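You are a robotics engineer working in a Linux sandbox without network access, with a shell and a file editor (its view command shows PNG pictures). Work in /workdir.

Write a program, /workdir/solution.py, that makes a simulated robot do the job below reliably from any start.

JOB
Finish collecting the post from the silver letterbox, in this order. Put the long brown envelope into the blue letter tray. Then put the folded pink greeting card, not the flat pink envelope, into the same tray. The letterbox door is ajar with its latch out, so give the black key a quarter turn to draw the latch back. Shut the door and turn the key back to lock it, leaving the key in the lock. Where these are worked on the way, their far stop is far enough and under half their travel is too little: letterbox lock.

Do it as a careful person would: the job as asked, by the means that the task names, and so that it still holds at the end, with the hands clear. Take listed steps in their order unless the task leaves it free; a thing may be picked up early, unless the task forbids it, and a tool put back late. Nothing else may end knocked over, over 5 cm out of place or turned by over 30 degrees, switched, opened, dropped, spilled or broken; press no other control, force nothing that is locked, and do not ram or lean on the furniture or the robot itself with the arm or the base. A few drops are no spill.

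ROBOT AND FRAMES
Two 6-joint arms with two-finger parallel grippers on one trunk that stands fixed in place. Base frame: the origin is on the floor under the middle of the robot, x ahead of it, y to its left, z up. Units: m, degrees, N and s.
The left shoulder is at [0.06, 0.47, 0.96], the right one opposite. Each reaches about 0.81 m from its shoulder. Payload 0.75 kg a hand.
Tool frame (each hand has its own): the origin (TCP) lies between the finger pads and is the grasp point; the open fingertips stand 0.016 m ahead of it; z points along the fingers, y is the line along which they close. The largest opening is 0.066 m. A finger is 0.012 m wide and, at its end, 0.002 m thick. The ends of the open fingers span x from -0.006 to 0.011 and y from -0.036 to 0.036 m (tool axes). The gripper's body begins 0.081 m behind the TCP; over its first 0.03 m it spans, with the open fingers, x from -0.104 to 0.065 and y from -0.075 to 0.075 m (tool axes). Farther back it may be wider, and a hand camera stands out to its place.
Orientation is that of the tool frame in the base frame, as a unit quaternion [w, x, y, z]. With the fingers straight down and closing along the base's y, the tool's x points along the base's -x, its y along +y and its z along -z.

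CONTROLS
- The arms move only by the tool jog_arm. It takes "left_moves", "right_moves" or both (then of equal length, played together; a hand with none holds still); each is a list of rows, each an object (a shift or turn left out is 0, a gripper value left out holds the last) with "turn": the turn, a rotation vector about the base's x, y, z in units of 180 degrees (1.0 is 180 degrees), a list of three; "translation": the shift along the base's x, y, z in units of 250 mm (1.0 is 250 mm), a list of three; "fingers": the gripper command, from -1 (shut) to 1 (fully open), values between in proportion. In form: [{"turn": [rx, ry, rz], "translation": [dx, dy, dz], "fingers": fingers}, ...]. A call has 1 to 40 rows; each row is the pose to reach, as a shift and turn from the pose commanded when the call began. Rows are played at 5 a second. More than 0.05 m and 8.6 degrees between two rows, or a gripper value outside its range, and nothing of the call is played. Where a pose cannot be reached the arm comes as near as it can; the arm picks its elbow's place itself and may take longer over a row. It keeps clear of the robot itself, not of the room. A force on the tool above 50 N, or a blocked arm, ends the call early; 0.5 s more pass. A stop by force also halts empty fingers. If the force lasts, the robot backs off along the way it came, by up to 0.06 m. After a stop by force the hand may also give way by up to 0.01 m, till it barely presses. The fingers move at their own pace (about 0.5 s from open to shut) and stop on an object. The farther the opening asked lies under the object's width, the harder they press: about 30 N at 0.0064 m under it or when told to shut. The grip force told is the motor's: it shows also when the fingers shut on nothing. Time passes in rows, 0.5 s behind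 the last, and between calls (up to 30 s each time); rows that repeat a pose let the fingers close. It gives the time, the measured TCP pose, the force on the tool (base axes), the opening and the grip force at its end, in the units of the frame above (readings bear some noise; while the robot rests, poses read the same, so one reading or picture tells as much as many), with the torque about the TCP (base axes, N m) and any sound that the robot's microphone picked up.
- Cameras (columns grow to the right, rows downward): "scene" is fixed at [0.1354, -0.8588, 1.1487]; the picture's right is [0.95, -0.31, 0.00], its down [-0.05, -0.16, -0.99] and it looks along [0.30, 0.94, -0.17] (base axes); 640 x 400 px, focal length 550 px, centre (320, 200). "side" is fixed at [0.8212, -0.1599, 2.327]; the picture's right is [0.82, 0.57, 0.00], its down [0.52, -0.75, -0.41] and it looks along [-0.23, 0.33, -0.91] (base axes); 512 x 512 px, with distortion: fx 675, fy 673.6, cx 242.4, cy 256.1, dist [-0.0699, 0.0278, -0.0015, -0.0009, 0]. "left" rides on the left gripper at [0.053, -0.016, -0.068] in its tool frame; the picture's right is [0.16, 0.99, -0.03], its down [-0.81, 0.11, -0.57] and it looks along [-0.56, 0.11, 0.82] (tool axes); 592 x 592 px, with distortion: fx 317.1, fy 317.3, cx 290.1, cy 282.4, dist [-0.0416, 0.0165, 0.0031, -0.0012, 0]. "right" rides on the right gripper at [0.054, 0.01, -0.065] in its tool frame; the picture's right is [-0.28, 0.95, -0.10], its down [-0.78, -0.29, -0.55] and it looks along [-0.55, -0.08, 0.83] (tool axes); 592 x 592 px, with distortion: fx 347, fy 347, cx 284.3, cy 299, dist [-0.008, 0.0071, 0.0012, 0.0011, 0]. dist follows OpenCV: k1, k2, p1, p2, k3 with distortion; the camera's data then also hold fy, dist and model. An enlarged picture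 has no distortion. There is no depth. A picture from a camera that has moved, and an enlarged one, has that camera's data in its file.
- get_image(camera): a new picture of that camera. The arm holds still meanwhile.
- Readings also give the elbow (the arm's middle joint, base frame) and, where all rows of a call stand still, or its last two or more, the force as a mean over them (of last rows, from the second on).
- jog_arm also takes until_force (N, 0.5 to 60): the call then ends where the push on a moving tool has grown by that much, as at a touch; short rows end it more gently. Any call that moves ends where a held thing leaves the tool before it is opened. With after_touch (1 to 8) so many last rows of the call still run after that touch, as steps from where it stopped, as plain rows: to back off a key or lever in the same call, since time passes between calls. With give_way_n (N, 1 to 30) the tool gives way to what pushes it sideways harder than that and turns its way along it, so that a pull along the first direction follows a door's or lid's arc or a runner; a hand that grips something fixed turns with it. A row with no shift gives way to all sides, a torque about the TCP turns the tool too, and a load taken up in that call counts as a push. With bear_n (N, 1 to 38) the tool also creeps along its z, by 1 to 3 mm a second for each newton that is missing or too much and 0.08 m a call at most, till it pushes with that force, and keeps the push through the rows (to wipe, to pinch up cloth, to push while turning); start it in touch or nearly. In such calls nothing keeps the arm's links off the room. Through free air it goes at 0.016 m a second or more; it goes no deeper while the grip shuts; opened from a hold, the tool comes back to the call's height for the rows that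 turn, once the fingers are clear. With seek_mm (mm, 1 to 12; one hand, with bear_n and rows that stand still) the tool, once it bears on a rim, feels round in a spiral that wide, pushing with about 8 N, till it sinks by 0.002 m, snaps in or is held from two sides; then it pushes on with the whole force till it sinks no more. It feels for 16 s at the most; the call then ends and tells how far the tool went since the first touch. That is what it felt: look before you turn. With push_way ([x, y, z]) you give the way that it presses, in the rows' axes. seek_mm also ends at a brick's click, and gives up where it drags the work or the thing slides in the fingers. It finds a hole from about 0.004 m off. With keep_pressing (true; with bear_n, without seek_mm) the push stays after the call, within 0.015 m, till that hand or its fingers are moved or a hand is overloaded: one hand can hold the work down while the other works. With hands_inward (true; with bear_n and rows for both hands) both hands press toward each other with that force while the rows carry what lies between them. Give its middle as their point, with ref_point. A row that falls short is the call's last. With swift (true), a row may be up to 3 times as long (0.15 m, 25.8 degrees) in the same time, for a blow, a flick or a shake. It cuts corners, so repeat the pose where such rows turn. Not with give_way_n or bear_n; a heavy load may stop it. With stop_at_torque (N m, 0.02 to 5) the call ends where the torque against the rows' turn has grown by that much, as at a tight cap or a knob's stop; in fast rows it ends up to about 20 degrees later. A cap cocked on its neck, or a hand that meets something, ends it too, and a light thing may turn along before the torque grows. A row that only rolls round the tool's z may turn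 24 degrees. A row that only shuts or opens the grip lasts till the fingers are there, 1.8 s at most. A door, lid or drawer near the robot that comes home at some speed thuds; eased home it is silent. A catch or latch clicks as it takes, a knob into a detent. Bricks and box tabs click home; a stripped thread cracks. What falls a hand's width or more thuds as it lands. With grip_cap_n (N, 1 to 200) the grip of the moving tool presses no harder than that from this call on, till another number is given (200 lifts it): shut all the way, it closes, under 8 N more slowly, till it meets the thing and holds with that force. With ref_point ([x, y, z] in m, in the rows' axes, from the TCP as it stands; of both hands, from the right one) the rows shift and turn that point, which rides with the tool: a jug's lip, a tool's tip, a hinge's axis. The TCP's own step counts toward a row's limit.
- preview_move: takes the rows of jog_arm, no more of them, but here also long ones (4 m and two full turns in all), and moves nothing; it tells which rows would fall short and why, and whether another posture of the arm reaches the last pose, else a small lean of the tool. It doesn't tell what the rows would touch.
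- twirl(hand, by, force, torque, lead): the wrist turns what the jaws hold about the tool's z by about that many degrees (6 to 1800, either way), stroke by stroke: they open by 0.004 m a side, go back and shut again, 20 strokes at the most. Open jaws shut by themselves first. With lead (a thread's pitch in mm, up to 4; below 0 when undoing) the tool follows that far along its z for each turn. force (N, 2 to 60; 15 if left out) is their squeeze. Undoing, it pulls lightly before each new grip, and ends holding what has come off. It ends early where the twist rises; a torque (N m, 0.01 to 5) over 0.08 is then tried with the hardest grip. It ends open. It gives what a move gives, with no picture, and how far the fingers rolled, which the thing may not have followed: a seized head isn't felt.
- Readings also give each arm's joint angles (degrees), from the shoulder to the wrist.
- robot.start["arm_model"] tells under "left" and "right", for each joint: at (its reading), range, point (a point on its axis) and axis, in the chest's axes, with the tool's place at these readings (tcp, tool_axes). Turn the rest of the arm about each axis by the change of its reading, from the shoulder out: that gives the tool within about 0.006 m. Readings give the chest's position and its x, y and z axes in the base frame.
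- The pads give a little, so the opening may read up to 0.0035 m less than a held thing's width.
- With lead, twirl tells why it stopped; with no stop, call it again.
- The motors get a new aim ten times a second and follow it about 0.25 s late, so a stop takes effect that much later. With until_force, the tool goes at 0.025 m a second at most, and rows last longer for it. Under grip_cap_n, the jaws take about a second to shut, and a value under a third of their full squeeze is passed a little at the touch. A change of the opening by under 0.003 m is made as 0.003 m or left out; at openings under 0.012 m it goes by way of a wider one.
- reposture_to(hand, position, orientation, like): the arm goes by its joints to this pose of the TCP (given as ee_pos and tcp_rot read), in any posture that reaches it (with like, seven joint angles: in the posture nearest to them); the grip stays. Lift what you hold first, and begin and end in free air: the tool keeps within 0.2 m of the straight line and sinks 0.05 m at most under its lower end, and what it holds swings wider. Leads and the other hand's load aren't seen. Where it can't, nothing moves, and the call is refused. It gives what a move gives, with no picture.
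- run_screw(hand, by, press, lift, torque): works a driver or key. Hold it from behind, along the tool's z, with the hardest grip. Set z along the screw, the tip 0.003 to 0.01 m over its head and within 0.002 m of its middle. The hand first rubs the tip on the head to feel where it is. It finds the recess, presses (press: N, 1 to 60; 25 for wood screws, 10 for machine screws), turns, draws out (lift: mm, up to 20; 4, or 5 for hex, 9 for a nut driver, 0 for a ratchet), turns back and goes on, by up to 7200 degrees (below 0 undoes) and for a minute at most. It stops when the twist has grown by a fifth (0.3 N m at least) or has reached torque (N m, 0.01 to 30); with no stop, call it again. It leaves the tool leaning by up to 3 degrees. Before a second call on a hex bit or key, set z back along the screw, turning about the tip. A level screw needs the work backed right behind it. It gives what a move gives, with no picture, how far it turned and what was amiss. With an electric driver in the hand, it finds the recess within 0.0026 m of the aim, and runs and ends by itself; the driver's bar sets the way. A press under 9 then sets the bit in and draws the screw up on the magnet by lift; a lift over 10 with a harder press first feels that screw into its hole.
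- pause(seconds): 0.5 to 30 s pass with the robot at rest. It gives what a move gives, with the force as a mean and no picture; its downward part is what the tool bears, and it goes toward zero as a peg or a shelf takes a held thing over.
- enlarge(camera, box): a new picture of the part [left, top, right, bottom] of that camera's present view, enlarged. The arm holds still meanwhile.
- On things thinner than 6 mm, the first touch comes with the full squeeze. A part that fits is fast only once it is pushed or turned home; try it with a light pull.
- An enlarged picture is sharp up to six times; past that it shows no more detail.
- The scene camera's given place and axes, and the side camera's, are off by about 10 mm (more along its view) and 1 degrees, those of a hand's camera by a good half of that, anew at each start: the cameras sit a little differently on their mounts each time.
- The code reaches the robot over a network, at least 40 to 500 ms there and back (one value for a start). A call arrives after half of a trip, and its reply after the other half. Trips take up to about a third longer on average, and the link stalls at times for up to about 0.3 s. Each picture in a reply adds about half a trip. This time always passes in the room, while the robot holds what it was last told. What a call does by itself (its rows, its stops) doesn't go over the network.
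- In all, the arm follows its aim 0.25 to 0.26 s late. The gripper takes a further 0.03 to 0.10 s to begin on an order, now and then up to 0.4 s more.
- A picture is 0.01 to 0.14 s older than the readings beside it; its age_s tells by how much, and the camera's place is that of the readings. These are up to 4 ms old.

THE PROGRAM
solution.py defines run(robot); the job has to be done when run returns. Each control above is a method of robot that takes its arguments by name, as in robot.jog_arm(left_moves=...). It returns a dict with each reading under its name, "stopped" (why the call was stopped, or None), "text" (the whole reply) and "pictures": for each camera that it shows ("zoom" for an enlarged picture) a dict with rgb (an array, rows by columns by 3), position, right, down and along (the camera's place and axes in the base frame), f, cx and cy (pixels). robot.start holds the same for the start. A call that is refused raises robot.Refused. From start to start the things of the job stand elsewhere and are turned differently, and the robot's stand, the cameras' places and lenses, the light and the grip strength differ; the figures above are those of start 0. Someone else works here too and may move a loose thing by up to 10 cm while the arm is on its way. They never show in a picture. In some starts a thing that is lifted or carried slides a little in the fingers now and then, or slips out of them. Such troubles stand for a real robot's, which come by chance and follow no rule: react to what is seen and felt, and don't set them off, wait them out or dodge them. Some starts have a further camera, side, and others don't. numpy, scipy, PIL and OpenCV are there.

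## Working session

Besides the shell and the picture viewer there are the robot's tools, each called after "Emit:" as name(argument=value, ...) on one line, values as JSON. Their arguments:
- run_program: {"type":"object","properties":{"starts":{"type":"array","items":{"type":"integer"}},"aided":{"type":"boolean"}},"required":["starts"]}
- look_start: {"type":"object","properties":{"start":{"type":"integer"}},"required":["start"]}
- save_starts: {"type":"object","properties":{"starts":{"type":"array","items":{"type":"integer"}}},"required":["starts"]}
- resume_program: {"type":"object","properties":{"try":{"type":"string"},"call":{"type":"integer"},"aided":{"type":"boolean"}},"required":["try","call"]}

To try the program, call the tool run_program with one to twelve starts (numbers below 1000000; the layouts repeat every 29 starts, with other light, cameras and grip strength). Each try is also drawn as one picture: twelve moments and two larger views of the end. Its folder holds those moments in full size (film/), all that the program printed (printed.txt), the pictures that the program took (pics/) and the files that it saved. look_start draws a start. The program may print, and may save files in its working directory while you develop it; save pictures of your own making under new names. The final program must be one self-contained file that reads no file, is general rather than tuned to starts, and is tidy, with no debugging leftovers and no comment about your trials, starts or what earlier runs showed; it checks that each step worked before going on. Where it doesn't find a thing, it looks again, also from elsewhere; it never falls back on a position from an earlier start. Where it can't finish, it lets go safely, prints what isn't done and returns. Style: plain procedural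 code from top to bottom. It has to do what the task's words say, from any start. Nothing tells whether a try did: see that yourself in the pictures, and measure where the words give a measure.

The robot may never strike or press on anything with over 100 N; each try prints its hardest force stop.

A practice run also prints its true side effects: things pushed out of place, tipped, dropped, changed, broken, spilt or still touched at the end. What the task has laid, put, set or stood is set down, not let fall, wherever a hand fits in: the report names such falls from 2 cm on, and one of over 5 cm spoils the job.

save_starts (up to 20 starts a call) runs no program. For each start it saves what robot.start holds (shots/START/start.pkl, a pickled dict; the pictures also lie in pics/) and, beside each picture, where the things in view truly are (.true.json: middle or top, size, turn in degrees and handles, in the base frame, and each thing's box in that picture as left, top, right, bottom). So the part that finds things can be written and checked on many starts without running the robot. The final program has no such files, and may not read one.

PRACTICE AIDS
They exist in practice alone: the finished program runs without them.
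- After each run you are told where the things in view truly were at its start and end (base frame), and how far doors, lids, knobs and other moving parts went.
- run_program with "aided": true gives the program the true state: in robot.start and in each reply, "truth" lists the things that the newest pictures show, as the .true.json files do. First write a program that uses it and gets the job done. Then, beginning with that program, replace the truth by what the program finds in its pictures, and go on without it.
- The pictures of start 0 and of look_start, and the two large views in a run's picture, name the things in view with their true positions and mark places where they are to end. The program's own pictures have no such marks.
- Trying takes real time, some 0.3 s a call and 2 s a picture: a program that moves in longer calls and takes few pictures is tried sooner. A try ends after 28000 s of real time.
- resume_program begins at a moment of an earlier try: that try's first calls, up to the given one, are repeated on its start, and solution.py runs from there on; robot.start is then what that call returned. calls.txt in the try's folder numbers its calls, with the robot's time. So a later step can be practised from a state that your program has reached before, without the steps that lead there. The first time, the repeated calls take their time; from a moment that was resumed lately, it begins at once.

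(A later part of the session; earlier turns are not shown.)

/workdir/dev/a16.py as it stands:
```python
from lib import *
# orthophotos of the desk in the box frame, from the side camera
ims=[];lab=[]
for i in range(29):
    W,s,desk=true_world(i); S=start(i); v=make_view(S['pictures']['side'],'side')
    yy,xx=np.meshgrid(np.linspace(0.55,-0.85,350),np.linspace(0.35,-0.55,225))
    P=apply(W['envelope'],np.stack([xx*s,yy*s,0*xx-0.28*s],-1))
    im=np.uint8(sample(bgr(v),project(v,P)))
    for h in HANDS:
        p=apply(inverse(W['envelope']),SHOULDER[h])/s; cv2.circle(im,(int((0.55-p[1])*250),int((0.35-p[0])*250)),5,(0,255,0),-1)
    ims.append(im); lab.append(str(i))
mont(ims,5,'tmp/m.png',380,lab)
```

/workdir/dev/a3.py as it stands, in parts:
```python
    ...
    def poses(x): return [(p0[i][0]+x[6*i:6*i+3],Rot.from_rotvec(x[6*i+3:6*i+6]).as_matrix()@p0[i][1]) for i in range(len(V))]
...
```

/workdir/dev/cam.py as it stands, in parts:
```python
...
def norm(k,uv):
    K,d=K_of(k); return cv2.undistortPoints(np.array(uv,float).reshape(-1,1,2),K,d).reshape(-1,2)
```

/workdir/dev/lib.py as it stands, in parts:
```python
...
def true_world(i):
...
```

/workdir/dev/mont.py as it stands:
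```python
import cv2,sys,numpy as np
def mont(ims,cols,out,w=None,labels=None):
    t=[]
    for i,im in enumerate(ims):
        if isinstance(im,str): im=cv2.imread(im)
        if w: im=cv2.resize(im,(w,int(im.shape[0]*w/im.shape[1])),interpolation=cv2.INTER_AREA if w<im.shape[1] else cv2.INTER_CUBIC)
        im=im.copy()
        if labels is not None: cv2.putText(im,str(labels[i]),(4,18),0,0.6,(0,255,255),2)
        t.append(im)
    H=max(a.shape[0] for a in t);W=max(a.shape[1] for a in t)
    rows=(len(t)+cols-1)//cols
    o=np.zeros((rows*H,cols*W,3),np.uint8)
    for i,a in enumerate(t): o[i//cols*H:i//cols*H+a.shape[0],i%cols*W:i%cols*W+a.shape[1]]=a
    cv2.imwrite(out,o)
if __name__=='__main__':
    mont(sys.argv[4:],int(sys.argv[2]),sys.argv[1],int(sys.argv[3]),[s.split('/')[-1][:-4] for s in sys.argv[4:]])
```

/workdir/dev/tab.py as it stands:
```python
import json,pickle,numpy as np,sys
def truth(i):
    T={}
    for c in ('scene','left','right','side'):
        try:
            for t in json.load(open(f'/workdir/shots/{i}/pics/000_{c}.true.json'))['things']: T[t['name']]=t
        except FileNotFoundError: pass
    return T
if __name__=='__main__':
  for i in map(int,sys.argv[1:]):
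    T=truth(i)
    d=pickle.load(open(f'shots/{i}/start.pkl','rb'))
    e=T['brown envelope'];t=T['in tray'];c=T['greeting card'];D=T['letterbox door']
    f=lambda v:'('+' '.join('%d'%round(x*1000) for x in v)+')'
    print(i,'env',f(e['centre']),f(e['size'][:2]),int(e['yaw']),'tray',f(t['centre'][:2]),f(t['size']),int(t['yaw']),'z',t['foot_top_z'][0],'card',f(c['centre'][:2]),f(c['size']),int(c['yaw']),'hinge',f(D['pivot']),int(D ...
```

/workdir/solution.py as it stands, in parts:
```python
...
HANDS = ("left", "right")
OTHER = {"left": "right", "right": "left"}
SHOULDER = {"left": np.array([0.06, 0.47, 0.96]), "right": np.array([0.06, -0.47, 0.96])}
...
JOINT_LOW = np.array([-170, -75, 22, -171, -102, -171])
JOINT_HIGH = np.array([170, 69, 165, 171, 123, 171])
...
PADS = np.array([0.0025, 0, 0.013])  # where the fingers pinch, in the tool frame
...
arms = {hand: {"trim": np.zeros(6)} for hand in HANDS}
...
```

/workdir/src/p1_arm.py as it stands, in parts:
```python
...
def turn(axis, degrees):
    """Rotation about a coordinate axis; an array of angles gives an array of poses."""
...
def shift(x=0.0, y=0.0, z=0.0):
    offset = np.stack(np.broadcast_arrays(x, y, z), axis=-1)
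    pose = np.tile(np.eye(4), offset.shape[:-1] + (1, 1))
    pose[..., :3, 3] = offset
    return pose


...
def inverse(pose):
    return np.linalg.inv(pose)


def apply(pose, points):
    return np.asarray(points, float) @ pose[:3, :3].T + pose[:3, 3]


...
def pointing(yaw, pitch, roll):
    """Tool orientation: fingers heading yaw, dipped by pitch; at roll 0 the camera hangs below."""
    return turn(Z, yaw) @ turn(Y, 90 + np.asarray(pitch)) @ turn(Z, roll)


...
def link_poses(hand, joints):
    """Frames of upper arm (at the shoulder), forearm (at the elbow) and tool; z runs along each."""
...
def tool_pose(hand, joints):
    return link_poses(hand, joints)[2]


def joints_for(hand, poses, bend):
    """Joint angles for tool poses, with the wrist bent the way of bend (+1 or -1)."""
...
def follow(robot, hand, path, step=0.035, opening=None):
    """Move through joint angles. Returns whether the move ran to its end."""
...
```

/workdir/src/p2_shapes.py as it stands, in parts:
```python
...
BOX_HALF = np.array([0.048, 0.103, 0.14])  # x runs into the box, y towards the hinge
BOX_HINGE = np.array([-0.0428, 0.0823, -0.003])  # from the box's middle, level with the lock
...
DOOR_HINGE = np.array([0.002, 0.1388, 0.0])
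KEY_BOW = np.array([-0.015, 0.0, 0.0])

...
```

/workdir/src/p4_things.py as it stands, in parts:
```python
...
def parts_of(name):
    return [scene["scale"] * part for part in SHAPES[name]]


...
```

View /workdir/tmp/m.png

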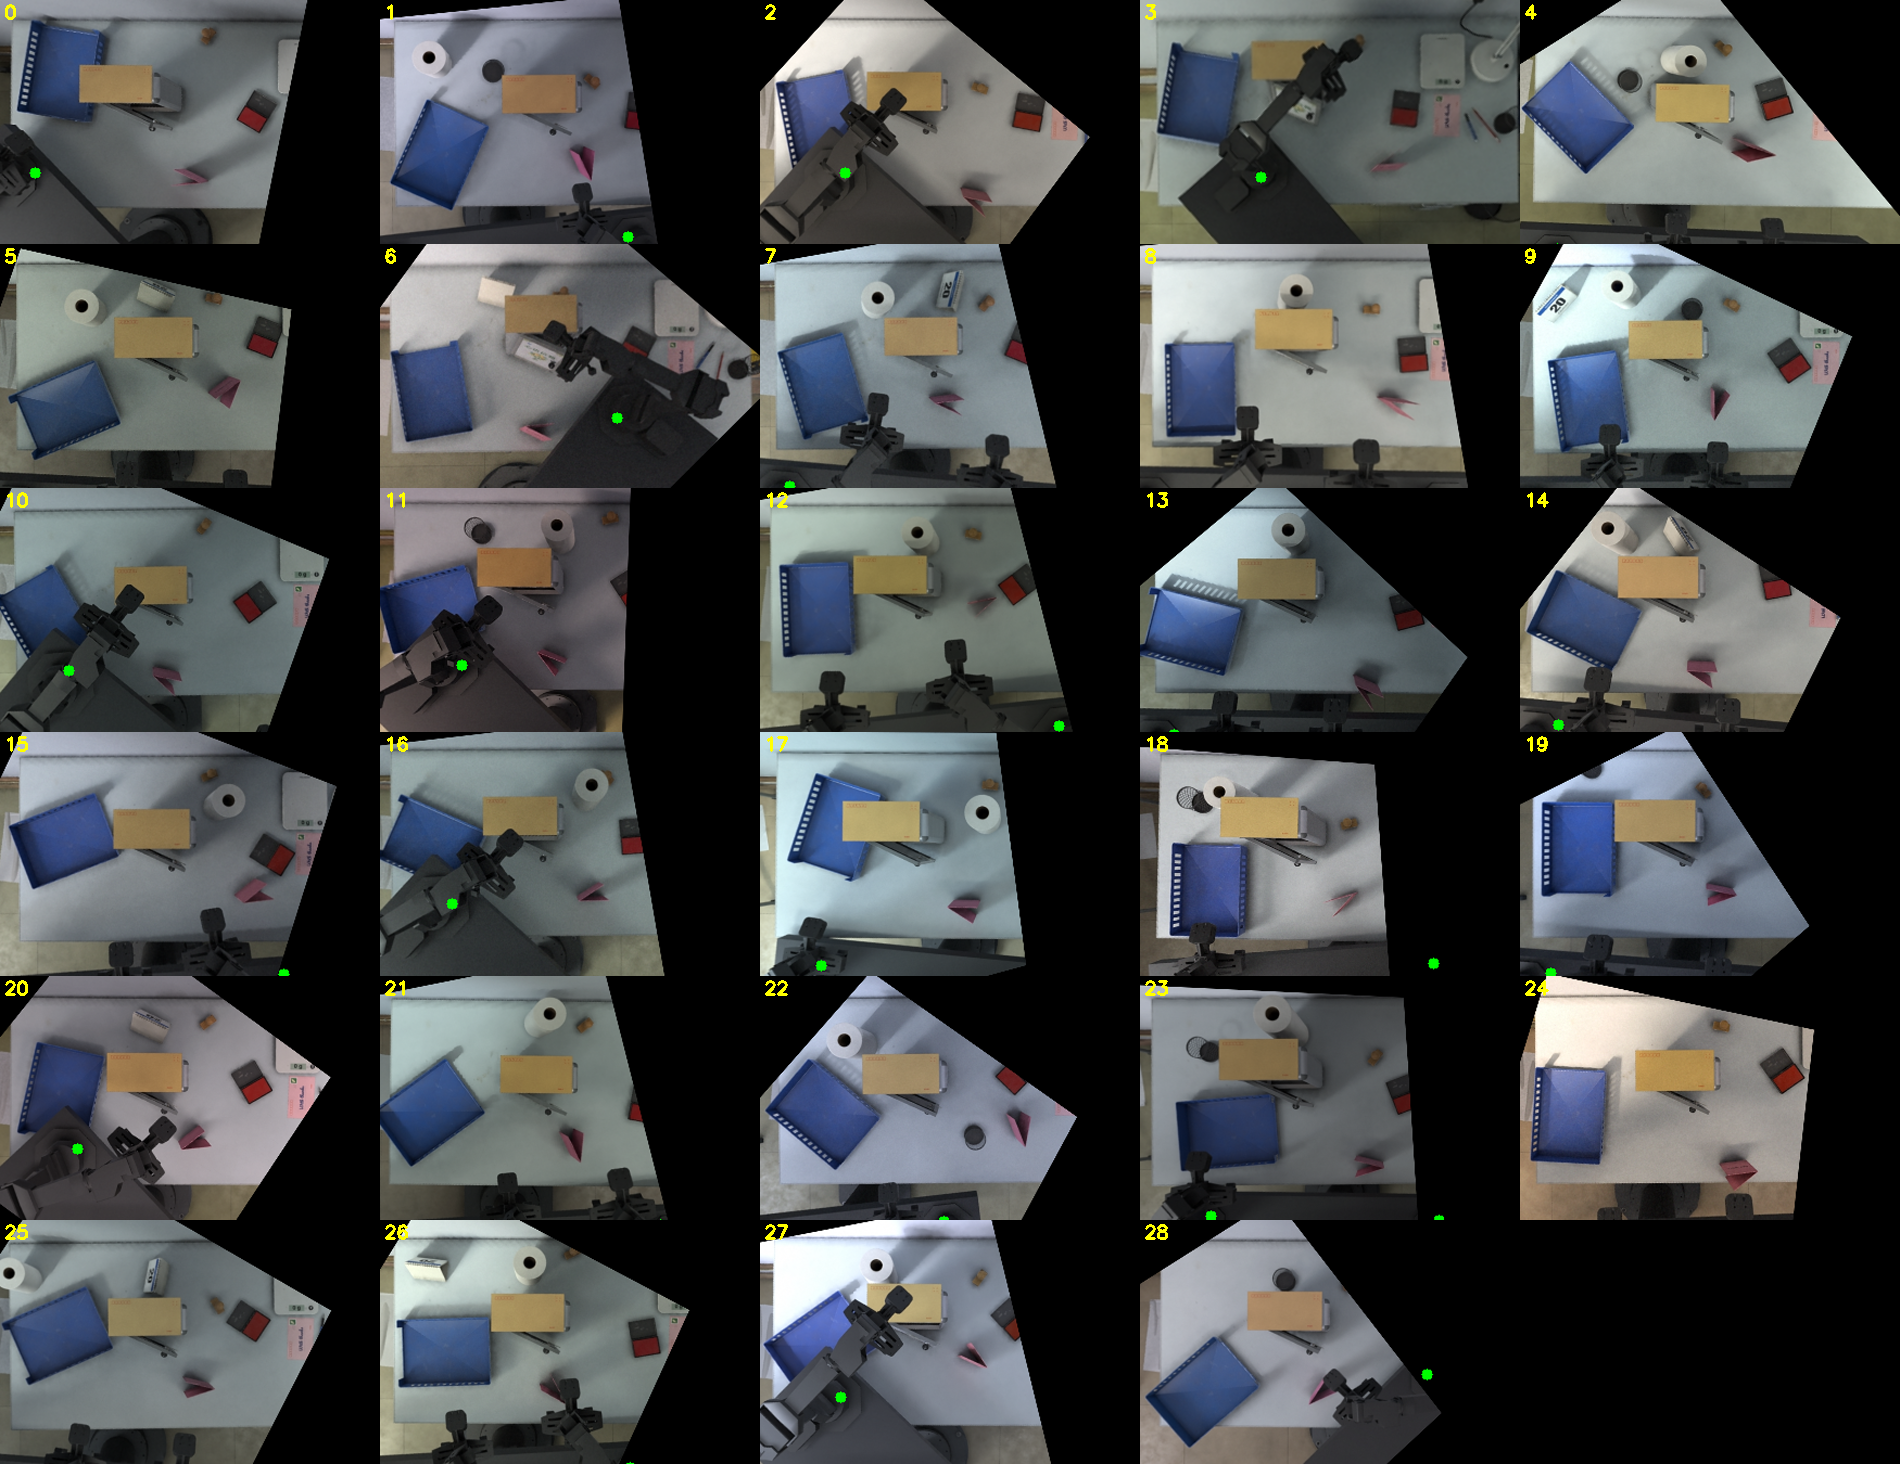

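```bash
cd /workdir
cat > src/p5_plan.py <<'E'


# ---------------------------------------------------------------- planning

# Balls (x, y, z, radius) that cover the wrist and the gripper's body, in the tool frame.
GRIPPER_BALLS = np.array(
    [(0, 0, -0.2, 0.036), (0, 0, -0.16, 0.034), (0, 0, -0.118, 0.038), (-0.083, 0, -0.103, 0.032),
     (0.05, 0, -0.074, 0.022), (-0.004, 0.036, -0.06, 0.024), (-0.004, -0.036, -0.06, 0.024)]
    + [(x, y, -0.09, 0.016) for x in (-0.021, 0.021) for y in (-0.063, 0.063)])
FOREARM_BALLS = np.array([(0, 0, z, 0.032) for z in np.linspace(0, 0.25, 6)])
JOINT_COMFORT = np.array([15, 12, 28, 25, 18, 20])
IMPOSSIBLE = 100.0


def block(pose, low, high):
    return pose @ shift(*np.add(low, high) / 2), np.subtract(high, low) / 2


def obstacles(hand, door=None, without=()):
    """Blocks that the arm has to keep clear of, by name."""
    size = scene["scale"]
    blocks = {
        "robot": [block(np.eye(4), (-0.24, -0.6, 0.775), (0.18, 0.6, 0.833)),
                  block(np.eye(4), (-0.26, -0.07, 0.8), (-0.12, 0.07, 1.6)),
                  block(shift(*SHOULDER[hand]), (-0.06, -0.06, -0.13), (0.06, 0.06, 0.03)),
                  block(shift(*SHOULDER[OTHER[hand]]), (-0.15, -0.1, -0.13), (0.3, 0.1, 0.55))],
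        "desk": [block(shift(z=scene["desk"]), (-2, -2, -1), (2, 2, 0))],
        "box": [block(scene["box"], -size * BOX_HALF, size * BOX_HALF),
                block(scene["door"] if door is None else door, *size * DOOR_EXTENT)],
        "wall": [block(scene["box"], (0.25, -2, -1), (1, 2, 2))]}
    for name in ("tray", "card", "envelope"):
        parts = parts_of(name) if name == "tray" else [np.vstack(parts_of(name))]
        if name in scene:
            blocks[name] = [block(scene[name], part.min(axis=0), part.max(axis=0)) for part in parts]
    return [each for name, group in blocks.items() if name not in without for each in group]


def gaps(poses, balls, blocks):
    """For each pose, the least distance between the balls that it carries and the blocks."""
    points = balls[:, :3] @ np.swapaxes(poses[..., :3, :3], -1, -2) + poses[..., None, :3, 3]
    least = np.full(poses.shape[:-2], 1.0)
    for pose, half in blocks:
        beyond = np.abs(apply(inverse(pose), points)) - half
        distance = np.linalg.norm(np.maximum(beyond, 0), axis=-1) + np.minimum(beyond.max(axis=-1), 0)
        least = np.minimum(least, (distance - balls[:, 3]).min(axis=-1))
    return least


def arm_gaps(hand, joints, blocks):
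    _, forearm, tool = link_poses(hand, joints)
    return np.minimum(gaps(forearm, FOREARM_BALLS, blocks), gaps(tool, GRIPPER_BALLS, blocks))


def strain(margin, comfortable):
    """A cost that is nil for a comfortable margin and rises steeply once none is left."""
    lack = np.maximum(0, 1 - margin / comfortable)
    return lack**2 + IMPOSSIBLE * lack * (lack > 1)


def posture_cost(hand, joints, blocks):
    """Cost of each sequence of postures, by its joints' limits and by what stands near."""
    margins = np.minimum(joints - JOINT_LOW, JOINT_HIGH - joints).min(axis=-2)
    jumps = np.abs(np.diff(joints, axis=-2)).max(axis=(-1, -2), initial=0)
    back_of_desk = [block(scene["box"], (0.03, -1, -1), (1, 1, 0.07))]
    return (strain(margins, JOINT_COMFORT).sum(axis=-1)
            + strain(np.abs(joints[..., 4]).min(axis=-1) - 8, 22) + strain(110 - jumps, 60)
            + 3 * strain(arm_gaps(hand, joints, blocks).min(axis=-1), 0.05)
            + np.clip(1 - arm_gaps(hand, joints, back_of_desk).min(axis=-1) / 0.06, 0, 2) / 2)


def best_sequence(hand, poses, blocks, extra=0.0):
    """Among sequences of tool poses, the cheapest: its cost, its index and its joint angles."""
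    joints = np.array([joints_for(hand, poses, bend) for bend in (1, -1)])
    costs = posture_cost(hand, joints, blocks) + extra
    bend, index = np.unravel_index(costs.argmin(), costs.shape)
    return costs[bend, index], index, joints[bend, index]


def travel(robot, hand, goal, load=None, without=(), opening=None):
    """Go to a posture by the shortest way that stays high and clear; load is balls in the hand."""
    start, routes, detours = arms[hand]["joints"], [], []
    for part, shoulder, elbow in itertools.product((0, 0.3), (0, -12, -25, -40, -60), (0, -20, -45, 20)):
        vias = np.array([[1 - part, part], [part, 1 - part]]) @ [start, goal] + [0, shoulder, elbow, 0, 0, 0]
        routes.append([start, *np.clip(vias, JOINT_LOW, JOINT_HIGH), goal])
        detours.append(np.hypot(shoulder, elbow) * (1 - part) / 150)
    routes = np.array(routes)
    joints = np.concatenate([np.linspace(routes[:, i], routes[:, i + 1], 15, axis=1) for i in range(3)], axis=1)
    tools, costs = tool_pose(hand, joints), np.array(detours)
    balls = np.array([(0, 0, 0, 0.035), *([] if load is None else load)])
    low_air = [block(shift(z=scene["desk"]), (-2, -2, -1), (2, 2, 0.2))]
    for blocks, weight in ((obstacles(hand, without=without), 10), (low_air, 0.3)):
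        gap = np.minimum(arm_gaps(hand, joints, blocks), gaps(tools, balls, blocks))
        lack = np.maximum(0, 1 - gap / 0.08) ** 2
        costs += weight * (lack.max(axis=1) + lack.mean(axis=1))
    return follow(robot, hand, routes[costs.argmin(), 1:], 0.035 if load is None else 0.02, opening)
E
python3 - <<'E'
s=open('/workdir/src/p2_shapes.py').read()
s=s.replace("KEY_BOW = np","DOOR_EXTENT = np.array([[-0.006, -0.031, -0.121], [0.008, 0.141, 0.127]])\nKEY_BOW = np")
open('/workdir/src/p2_shapes.py','w').write(s)
s=open('/workdir/dev/lib.py').read()
s+='''def set_true(i):
    W,s,desk=true_world(i); scene.update(W,scale=s,desk=desk)
    scene['box']=W['door']@shift(*DOOR_HINGE*s)@turn(Z,25)@shift(*-BOX_HINGE*s); return s
'''
open('/workdir/dev/lib.py','w').write(s)
E
cat > dev/a17.py <<'E'
from lib import *
for i in range(29):
    s=set_true(i); out=[]
    def swung(a): return scene['box']@shift(*BOX_HINGE*s)@turn(Z,-a)@shift(*-DOOR_HINGE*s)
    C=list(itertools.product(range(-30,31,10),(-90,90),(0,4)))
    def at(a,t,g,r,p,back=0): return swung(a)@shift(*KEY_BOW*s)@turn(Y,p)@turn(X,t)@pointing(-g,0,r)@shift(-0.0025,0,-0.013-back)
    for a in (25,14,9,None):
        seq=[(a,0,.04),(a,0,0),(a,40,0),(a,80,0),(a,120,0),(a,100,.04)] if a else [(10,100,.04),(10,100,0),(0,100,0),(0,60,0),(0,20,0),(0,-25,0),(0,0,.04)]
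        P=np.array([[at(a_,t,*c,b) for a_,t,b in seq] for c in C]); ex=np.array([(g/40)**2+(r>0)*1+p/40 for g,r,p in C])
        R=[(best_sequence(h,P,obstacles(h,swung(a or 0),('card','envelope')),ex),h) for h in HANDS]
        (c,k,q),h=min(R,key=lambda r:r[0][0]); out.append('%6.1f %s%+d %-14s'%(c,h[0],np.sign(q[0,4]),C[k]))
    print('%2d'%i,*out)
E
python3 dev/a17.py
```

```text
 0    0.0 l-1 (0, -90, 0)       0.0 l-1 (0, -90, 0)       0.1 l-1 (10, -90, 0)      0.2 l-1 (10, -90, 4)  
 1    0.1 r-1 (0, -90, 0)       0.0 r-1 (0, -90, 0)       0.0 r-1 (0, -90, 0)       0.0 r-1 (0, -90, 0)   
 2  392.9 r+1 (30, -90, 4)    395.1 r+1 (30, -90, 4)    150.5 l-1 (-20, -90, 0)     2.3 l-1 (10, -90, 4)  
 3  351.6 r+1 (30, -90, 4)      2.1 l-1 (0, -90, 4)       0.9 l-1 (0, -90, 4)       0.8 l-1 (0, -90, 4)   
 4    0.0 l-1 (0, -90, 0)       0.2 l-1 (10, -90, 0)      0.6 l-1 (0, -90, 4)     127.7 r+1 (0, -90, 4)   
 5    0.2 l-1 (10, -90, 0)      1.1 l-1 (10, -90, 4)    116.5 r-1 (0, -90, 4)     113.1 r+1 (0, -90, 4)   
 6    0.8 r-1 (0, -90, 4)       0.3 r-1 (0, -90, 4)       0.2 r-1 (0, -90, 4)       0.4 r-1 (10, -90, 4)  
 7    0.1 l-1 (10, -90, 0)      0.4 l-1 (10, -90, 4)      0.9 l-1 (10, -90, 4)    130.1 l-1 (20, -90, 4)  
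 8    0.2 l-1 (10, -90, 0)      1.0 l-1 (10, -90, 4)      0.7 r-1 (0, -90, 4)       0.7 r+1 (0, -90, 4)   
 9    0.2 l-1 (10, -90, 4)      0.9 l-1 (10, -90, 4)      1.1 r-1 (0, -90, 4)       1.0 r+1 (0, -90, 4)   
10  419.7 l+1 (-10, 90, 0)      1.8 l-1 (0, -90, 4)       0.4 l-1 (0, -90, 4)       0.2 l-1 (10, -90, 4)  
11  393.6 r+1 (30, -90, 4)    156.8 l-1 (-20, -90, 0)     1.4 l-1 (0, -90, 4)       0.6 l-1 (10, -90, 4)  
12    0.2 l-1 (10, -90, 4)      0.8 l-1 (10, -90, 4)    121.2 r-1 (0, -90, 4)     118.7 r+1 (0, -90, 4)   
13    0.0 l-1 (0, -90, 0)       0.3 l-1 (10, -90, 4)      0.6 r-1 (0, -90, 4)       0.6 r+1 (0, -90, 4)   
14    0.0 l-1 (0, -90, 0)       0.1 l-1 (10, -90, 0)      0.3 l-1 (10, -90, 4)      0.9 l-1 (10, -90, 4)  
15    0.6 l-1 (10, -90, 4)      0.9 r-1 (0, -90, 4)       0.6 r-1 (0, -90, 4)       0.5 r-1 (0, -90, 4)   
16  475.4 l+1 (-20, 90, 0)    125.3 l-1 (-20, -90, 4)     1.1 l-1 (0, -90, 4)       0.4 l-1 (10, -90, 4)  
17    0.0 l-1 (0, -90, 0)       0.0 l-1 (0, -90, 0)       0.0 l-1 (0, -90, 0)       0.0 l-1 (0, -90, 0)   
18    0.0 l-1 (0, -90, 0)       0.0 l-1 (0, -90, 0)       0.0 l-1 (0, -90, 0)       0.3 l-1 (10, -90, 0)  
19    0.0 l-1 (0, -90, 0)       0.4 l-1 (10, -90, 4)      1.1 l-1 (10, -90, 4)    107.8 r+1 (0, -90, 4)   
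20  372.8 l-1 (0, -90, 4)       1.6 l-1 (0, -90, 4)       0.3 l-1 (0, -90, 4)       0.2 l-1 (10, -90, 4)  
21    0.9 l-1 (10, -90, 4)      0.7 r-1 (0, -90, 4)       0.4 r-1 (0, -90, 4)       0.4 r-1 (0, -90, 4)   
22    0.0 r-1 (0, -90, 0)       0.0 r-1 (0, -90, 0)       0.0 r-1 (0, -90, 0)       0.0 r-1 (0, -90, 0)   
23    0.0 l-1 (0, -90, 0)       0.0 l-1 (0, -90, 0)       0.0 l-1 (0, -90, 0)       0.0 l-1 (0, -90, 0)   
24    0.7 r-1 (0, -90, 4)       0.2 r-1 (0, -90, 4)       0.1 r-1 (0, -90, 4)       0.1 r-1 (0, -90, 0)   
25    0.3 r-1 (0, -90, 4)       0.1 r-1 (0, -90, 4)       0.1 r-1 (0, -90, 0)       0.1 r-1 (0, -90, 0)   
26    0.1 r-1 (0, -90, 4)       0.0 r-1 (0, -90, 0)       0.0 r-1 (0, -90, 0)       0.0 r-1 (0, -90, 0)   
27  401.8 r+1 (30, -90, 4)    159.6 l-1 (-20, -90, 0)     1.8 l-1 (0, -90, 4)       0.8 l-1 (10, -90, 4)  
28    1.2 l-1 (0, -90, 4)       0.3 r+1 (0, -90, 4)       0.3 r+1 (0, -90, 0)       0.0 r+1 (0, -90, 0)   
```

```bash
cd /workdir && cat > dev/a18.py <<'E'
from lib import *
np.set_printoptions(precision=0)
print([j['range'] for j in start(0)['arm_model']['right']['joints']] if 'joints' in start(0)['arm_model']['right'] else start(0)['arm_model']['right'].keys())
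def swung(a): return scene['box']@shift(*BOX_HINGE*s)@turn(Z,-a)@shift(*-DOOR_HINGE*s)
def at(a,t,g,r,p,back=0): return swung(a)@shift(*KEY_BOW*s)@turn(Y,p)@turn(X,t)@pointing(-g,0,r)@shift(-0.0025,0,-0.013-back)
for i in (5,7,12):
    s=set_true(i)
    for h,sg in (('left',1),('right',-1)):
        print(i,h[0],*[joints_for(h,at(0,0,sg*g,-90,p),-1)[1:] for g,p in ((0,4),(20,4),(30,4),(20,10))])
s=set_true(2)
for a in (14,9):
  for g,p in ((0,4),(0,10),(0,20),(-20,4),(-20,10)):
    q=joints_for('left',at(a,0,g,-90,p),-1); print(a,g,p,q,arm_gaps('left',q,obstacles('left',swung(a),('card',)))*1000)
E
python3 dev/a18.py
```

```text
dict_keys(['at', 'range', 'point', 'axis', 'slides', 'tcp', 'tool_axes'])
5 l [ 90.  11. -88. -61. -11.] [ 71.  53. -56. -45. -48.] [ 67.  61. -36. -40. -65.] [ 68.  54. -63. -40. -44.]
5 r [  67.   61.   66.  -57. -136.] [  60.   78.   32.  -49. -109.] [ 59.  82.  12. -48. -96.] [  57.   79.   35.  -42. -110.]
7 l [ 77.  45. -79. -66. -34.] [ 66.  71. -50. -55. -60.] [ 64.  78. -33. -53. -72.] [ 63.  73. -55. -50. -58.]
7 r [  73.   54.   68.  -58. -138.] [  65.   74.   35.  -50. -111.] [ 64.  78.  16. -49. -98.] [  62.   75.   38.  -44. -112.]
12 l [ 85.  28. -79. -57. -25.] [ 71.  60. -44. -46. -59.] [ 68.  66. -24. -43. -75.] [ 68.  62. -49. -40. -57.]
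12 r [  67.   69.   73.  -69. -132.] [  59.   88.   44.  -61. -111.] [  58.   93.   28.  -60. -101.] [  56.   89.   47.  -55. -112.]
14 0 4 [-52.  41. 136. -80. -85. -87.] 4.297924359168731
14 0 10 [-52.  36. 137. -80. -79. -84.] 17.59851043560879
14 0 20 [-50.  28. 139. -82. -68. -76.] 41.32568335885754
14 -20 4 [ -52.   44.  120. -101.  -89.  -73.] 47.25585186478701
14 -20 10 [ -52.   40.  122. -102.  -84.  -68.] 48.53427960569604
9 0 4 [-50.  42. 131. -83. -85. -83.] 23.921497655357545
9 0 10 [-50.  37. 133. -84. -79. -80.] 34.165580264274666
9 0 20 [-48.  29. 135. -86. -68. -73.] 41.325683358857425
9 -20 4 [ -50.   45.  115. -103.  -90.  -70.] 53.17779074852683
9 -20 10 [ -50.   42.  117. -105.  -86.  -65.] 48.53427960569587
```

```bash
cd /workdir && python3 - <<'E'
s=open('src/p5_plan.py').read()
i=s.index('def posture_cost'); j=s.index('def travel')
s=s[:i]+'''def best_sequence(hand, poses, blocks, extra=0.0):
    """Among sequences of tool poses, the one with most room in the joints and around the arm.

    Returns its cost, its index and its joint angles.
    """
    joints = np.array([joints_for(hand, poses, bend) for bend in (1, -1)])
    margins = np.minimum(joints - JOINT_LOW, JOINT_HIGH - joints).min(axis=2)
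    jumps = np.abs(np.diff(joints, axis=2)).max(axis=(2, 3), initial=0)
    costs = extra + strain(margins, JOINT_COMFORT).sum(axis=2) + strain(110 - jumps, 60)
    costs += strain(np.abs(joints[..., 4]).min(axis=2) - 8, 22)
    able = joints[costs < IMPOSSIBLE]
    back_of_desk = [block(scene["box"], (0.03, -1, -1), (1, 1, 0.07))]
    costs[costs < IMPOSSIBLE] += (3 * strain(arm_gaps(hand, able, blocks).min(axis=1), 0.05)
                                  + np.clip(0.5 - arm_gaps(hand, able, back_of_desk).min(axis=1) / 0.12, 0, 1))
    bend, index = np.unravel_index(costs.argmin(), costs.shape)
    return costs[bend, index], index, joints[bend, index]


'''+s[j:]
s+='''

def pinch(yaw, pitch, roll):
    """Tool pose that has the pads at the origin."""
    return pointing(yaw, pitch, roll) @ shift(*-PADS)


def sheet_size(name):
    sizes = {"envelope": (ENVELOPE_LENGTH, ENVELOPE_WIDTH), "card": (CARD_HEIGHT, CARD_WIDTH)}
    return scene["scale"] * np.array(sizes[name])


# A grip names the tool poses for looking, getting ready, pinching and lifting, and under "sheet"
# the frame of the held edge in the tool frame: x runs along the sheet, z is up once it lies.

def envelope_grips():
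    """Ways to take the envelope by the end that juts out from the letterbox."""
    length, _ = sheet_size("envelope")
    ends = [scene["envelope"] @ turn(Z, yaw) @ shift(-length / 2) for yaw in (-90, 90)]
    edge = max(ends, key=lambda end: np.linalg.norm(end[:2, 3] - scene["box"][:2, 3]))
    grips = []
    for yaw, roll in itertools.product(range(-60, 76, 15), (-90, 90)):
        hold = shift(0.013, -0.03 * np.sin(np.radians(yaw))) @ turn(Z, yaw)
        poses = [edge @ hold @ pinch(0, 32, roll) @ shift(z=-0.1),
                 edge @ hold @ pinch(0, 4, roll) @ shift(z=-0.045),
                 edge @ hold @ pinch(0, 4, roll),
                 edge @ shift(-0.02, 0, 0.09) @ hold @ pinch(0, 0, roll)]
        grips.append({"poses": poses, "sheet": inverse(hold @ pinch(0, 0, roll)), "cost": (yaw / 90) ** 2})
    return grips


def card_grips():
    """Ways to take the card by the free upper corner of one leaf."""
    length, width = sheet_size("card")
    fold = scene["card"] @ shift(-width * np.cos(np.radians(CARD_SPREAD)) / 2, 0, length)
    grips = []
    for side, lean, tilt, roll in itertools.product((-1, 1), (-25, 0, 25, 50), (0, -15, 15), (-90, 90)):
        upper, lower = (fold @ turn(Z, leaf * CARD_SPREAD) @ shift(width / 2) @ turn(Z, 90 * side) @ turn(Y, 90)
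                        for leaf in (side, -side))
        hold = upper @ shift(0.016, side * (0.021 - width / 2)) @ turn(Z, side * lean)
        grasp = hold @ pinch(0, tilt, roll)
        poses = [shift(z=0.03) @ grasp @ shift(z=-0.11), grasp @ shift(z=-0.05), grasp, shift(z=0.12) @ grasp]
        grips.append({"poses": poses, "sheet": inverse(hold @ pinch(0, 0, roll)) @ lower,
                      "cost": (lean / 90) ** 2 + 0.4 * (lean < 0) + abs(tilt) / 15})
    return grips


def load_balls(name, sheet):
    """Balls that cover a held thing, in the tool frame."""
    length, width = sheet_size(name)
    points = [(x * length, y * width, 0) for x in (0, 0.5, 1) for y in (-0.5, 0.5)]
    return np.c_[apply(sheet, points), np.full(len(points), 0.01)]


def plan_laying(hand, name, sheet):
    """The best way to lay a held thing in the tray, far edge first: cost, poses, joint angles."""
    length, width = sheet_size(name)
    x, y, yaw, ending = np.transpose(list(itertools.product(
        np.linspace(-0.06, 0.06, 5), (-0.03, 0, 0.03), range(0, 360, 15), (0, 0.5, 1))))
    places = shift(x, y, 0.004) @ turn(Z, yaw)
    reach = np.abs(places[:, :2, 3]) + np.abs(places[:, :2, :2]) @ [length / 2, width / 2]
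    room = (scene["scale"] * np.array([TRAY_LENGTH, TRAY_WIDTH]) / 2 - reach).min(axis=1) - 0.01
    places, ending, room = places[room > 0], ending[room > 0], room[room > 0]
    far = scene["tray"] @ places @ shift(length / 2)
    touching = far @ turn(Y, 40) @ shift(-length)
    lying = far @ shift(-0.9 * length, 0, 0.035 + 0.03 * ending) @ turn(Y, 58 - 24 * ending)
    poses = np.stack([shift(z=0.12) @ touching, touching, lying], axis=1) @ inverse(sheet)
    around = obstacles(hand, without=("envelope", "card", "tray", "desk"))
    extra = 2 * strain(room, 0.04) + 0.5 * ending**2
    extra += strain(gaps(poses, load_balls(name, sheet), around).min(axis=1), 0.04)
    cost, index, joints = best_sequence(hand, poses, obstacles(hand, without=("envelope", name)), extra)
    return cost, poses[index], joints


def plan_picking(name):
    """The hand and grip that best take a thing and can then lay it in the tray."""
    grips = envelope_grips() if name == "envelope" else card_grips()
    options = []
    for hand in HANDS:
        blocks = obstacles(hand, without=(name,))
        for grip in grips:
            cost, _, joints = best_sequence(hand, np.array([grip["poses"]]), blocks, grip["cost"])
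            options.append(dict(grip, hand=hand, cost=cost, joints=joints))
    best = {"total": np.inf}
    for option in sorted(options, key=lambda option: option["cost"]):
        if option["cost"] > min(best["total"] - 0.3, IMPOSSIBLE):
            break
        option["total"] = option["cost"] + plan_laying(option["hand"], name, option["sheet"])[0]
        best = min(best, option, key=lambda option: option["total"])
    return best


def swung(door, degrees):
    """The door's pose after it has been swung towards shut."""
    hinge = scene["scale"] * DOOR_HINGE
    return door @ shift(*hinge) @ turn(Z, degrees) @ shift(*-hinge)


def key_pose(door, twist, lean, back=0.0):
    """Tool pose on the key's bow. The hand leans (left, up) as far as the flat bow lets it."""
    along, across = turn(X, -twist)[1:3, 1:3] @ lean
    bow = door @ shift(*scene["scale"] * KEY_BOW) @ turn(X, twist)
    return bow @ pinch(-along, np.clip(across, -6, 6), -90) @ shift(z=-back)
'''
open('src/p5_plan.py','w').write(s)
E
cat > dev/a17.py <<'E'
from lib import *
for i in range(29):
    s=set_true(i); out=[]; t0=time.time()
    for n in ('envelope','card'):
        p=plan_picking(n); out.append('%5.1f %5.1f %s |'%(p.get('cost',999),p['total'],p.get('hand','-')[0])); scene.pop(n)
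    C=list(itertools.product((-25,-16,-8,0,8,16,25),(0,6,12,20)))
    for a in (25,14,9,None):
        seq=[(a,0,.04),(a,0,0),(a,30,0),(a,60,0),(a,90,0),(a,120,0),(a,100,.04)] if a else [(10,100,.04),(10,100,0),(0,100,0),(0,60,0),(0,30,0),(0,0,0),(0,-30,0),(0,0,.04)]
        P=np.array([[key_pose(swung(scene['door'],25-a_),t,c,b) for a_,t,b in seq] for c in C]); ex=np.array([(g/30)**2+(p/40)**2 for g,p in C])
        R=[(best_sequence(h,P,obstacles(h,swung(scene['door'],25-(a or 0))),ex),h) for h in HANDS]
        (c,k,q),h=min(R,key=lambda r:r[0][0]); out.append('%6.1f %s%+d %-9s'%(c,h[0],np.sign(q[0,4]),C[k]))
    print('%2d'%i,*out,'%.0fs'%(time.time()-t0))
E
python3 dev/a17.py
```

```text
 0   0.5   4.8 l |   0.1   1.0 l |    0.0 l-1 (0, 0)       0.0 l-1 (0, 0)       0.0 l-1 (0, 6)       0.1 l-1 (8, 6)    1s
 1   1.7   4.8 l |   1.1 263.1 r |    0.0 r-1 (0, 6)       0.0 r-1 (0, 0)       0.0 r-1 (0, 0)       0.0 r-1 (0, 0)    1s
 2   0.4   4.6 l |   0.0   1.3 l |  114.1 l-1 (16, 0)      2.0 l-1 (-16, 12)    0.7 l-1 (-16, 12)    0.4 l-1 (-8, 20)  1s
 3   0.5   3.8 l |   0.1   0.3 l |  106.9 l-1 (-8, 0)      1.2 l-1 (-16, 6)     0.5 l-1 (-8, 6)      0.5 l-1 (-8, 6)   1s
 4   0.2   2.3 l |   0.1 333.2 r |    0.0 l-1 (0, 0)       0.1 l-1 (0, 6)       0.3 l-1 (8, 6)       0.5 r+1 (-8, 12)  1s
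 5   0.3   0.8 l |   0.1 343.1 r |    0.1 l-1 (0, 6)       0.7 l-1 (8, 12)      0.8 r-1 (-8, 6)      0.5 r+1 (-8, 6)   1s
 6   1.5   6.1 r |   0.0   0.5 r |    0.4 r-1 (-8, 6)      0.1 r-1 (0, 6)       0.1 r-1 (0, 6)       0.2 r-1 (8, 12)   0s
 7   0.6   0.8 l |   0.8   0.9 l |    0.0 l-1 (0, 6)       0.3 l-1 (8, 12)      0.6 l-1 (8, 12)    106.0 r-1 (-25, 20) 1s
 8   0.3   2.2 l |   0.1 345.6 r |    0.1 l-1 (0, 6)       0.6 r-1 (-8, 6)      0.4 r-1 (-8, 6)      0.2 r-1 (-8, 6)   1s
 9   0.4   0.9 l |   0.1 350.5 r |    0.1 l-1 (0, 6)       0.7 l-1 (8, 12)      0.6 r-1 (-8, 6)      0.4 r-1 (-8, 6)   1s
10   0.4   4.1 l |   0.0   1.1 l |    2.7 l-1 (-25, 20)    0.5 l-1 (-16, 12)    0.1 l-1 (-8, 6)      0.2 l-1 (-8, 6)   1s
11   0.5   3.0 l |   0.1   0.6 l |    4.1 l-1 (-25, 20)    0.6 l-1 (-16, 12)    0.2 l-1 (-8, 6)      0.2 l-1 (-8, 12)  1s
12   0.4   0.9 l |   0.4 353.1 r |    0.1 l-1 (0, 6)       0.6 l-1 (8, 12)      0.9 r-1 (-8, 6)      0.5 r+1 (-8, 12)  1s
13   0.3   0.7 l |   1.1 334.1 r |    0.0 l-1 (0, 0)       0.2 l-1 (0, 6)       0.3 r-1 (-8, 6)      0.2 r+1 (-8, 6)   1s
14   0.3   0.7 l |   0.5   0.5 l |    0.0 l-1 (0, 0)       0.0 l-1 (0, 6)       0.2 l-1 (0, 6)       0.7 l-1 (8, 6)    1s
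15   0.4   4.1 l |   0.1 353.0 r |    0.5 l-1 (8, 12)      0.5 r-1 (-8, 6)      0.3 r-1 (-8, 6)      0.2 r-1 (-8, 6)   1s
16   0.5   2.5 l |   0.0   1.2 l |    3.9 l-1 (-25, 12)    0.6 l-1 (-16, 12)    0.2 l-1 (-8, 6)      0.3 l-1 (0, 20)   1s
17   0.1   0.7 l |   1.7   1.7 l |    0.0 l-1 (0, 0)       0.0 l-1 (0, 0)       0.0 l-1 (0, 0)       0.0 l-1 (0, 0)    1s
18   0.1   3.3 l |   0.4   0.6 l |    0.0 l-1 (0, 0)       0.0 l-1 (0, 0)       0.0 l-1 (0, 0)       0.1 r+1 (-8, 6)   1s
19   0.4   0.8 l |   1.6   1.9 l |    0.0 l-1 (0, 6)       0.3 l-1 (8, 12)      0.6 l-1 (8, 12)      0.5 r+1 (-8, 6)   1s
20   0.5   5.4 l |   0.0   1.6 l |    2.3 l-1 (-25, 20)    0.3 l-1 (-8, 6)      0.1 l-1 (-8, 6)      0.1 l-1 (0, 12)   1s
21   0.5   4.2 l |   1.1 350.5 r |    0.7 l-1 (8, 12)      0.3 r-1 (-8, 6)      0.2 r-1 (-8, 6)      0.1 r-1 (-8, 6)   1s
22   0.8   4.2 r |   0.0   0.1 r |    0.0 r-1 (0, 0)       0.0 r-1 (0, 0)       0.0 r-1 (0, 0)       0.0 r-1 (0, 0)    0s
23   0.9   3.1 l |   0.6   0.6 l |    0.0 l-1 (0, 0)       0.0 l-1 (0, 0)       0.0 l-1 (0, 0)       0.0 l-1 (0, 0)    1s
24   0.3   4.0 l |   0.1 347.3 r |    0.3 r-1 (-8, 6)      0.1 r-1 (0, 6)       0.0 r-1 (0, 6)       0.0 r-1 (0, 6)    1s
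25   0.8   1.5 l |   0.1 353.0 r |    0.2 r-1 (-8, 6)      0.0 r-1 (0, 6)       0.0 r-1 (0, 6)       0.0 r-1 (0, 6)    1s
26   0.4   1.3 l |   0.7   2.7 r |    0.0 r-1 (0, 6)       0.0 r-1 (0, 0)       0.0 r-1 (0, 0)       0.0 r-1 (0, 0)    1s
27   0.5   2.2 l |   0.0   1.5 l |  121.8 l-1 (16, 0)      0.8 l-1 (-16, 12)    0.4 l-1 (-8, 6)      0.3 l-1 (-8, 12)  1s
28 999.0   inf - |   0.1 303.2 r |    1.0 r+1 (-8, 6)      0.2 r+1 (0, 6)       0.2 r+1 (0, 12)      0.0 r+1 (0, 6)    1s
```

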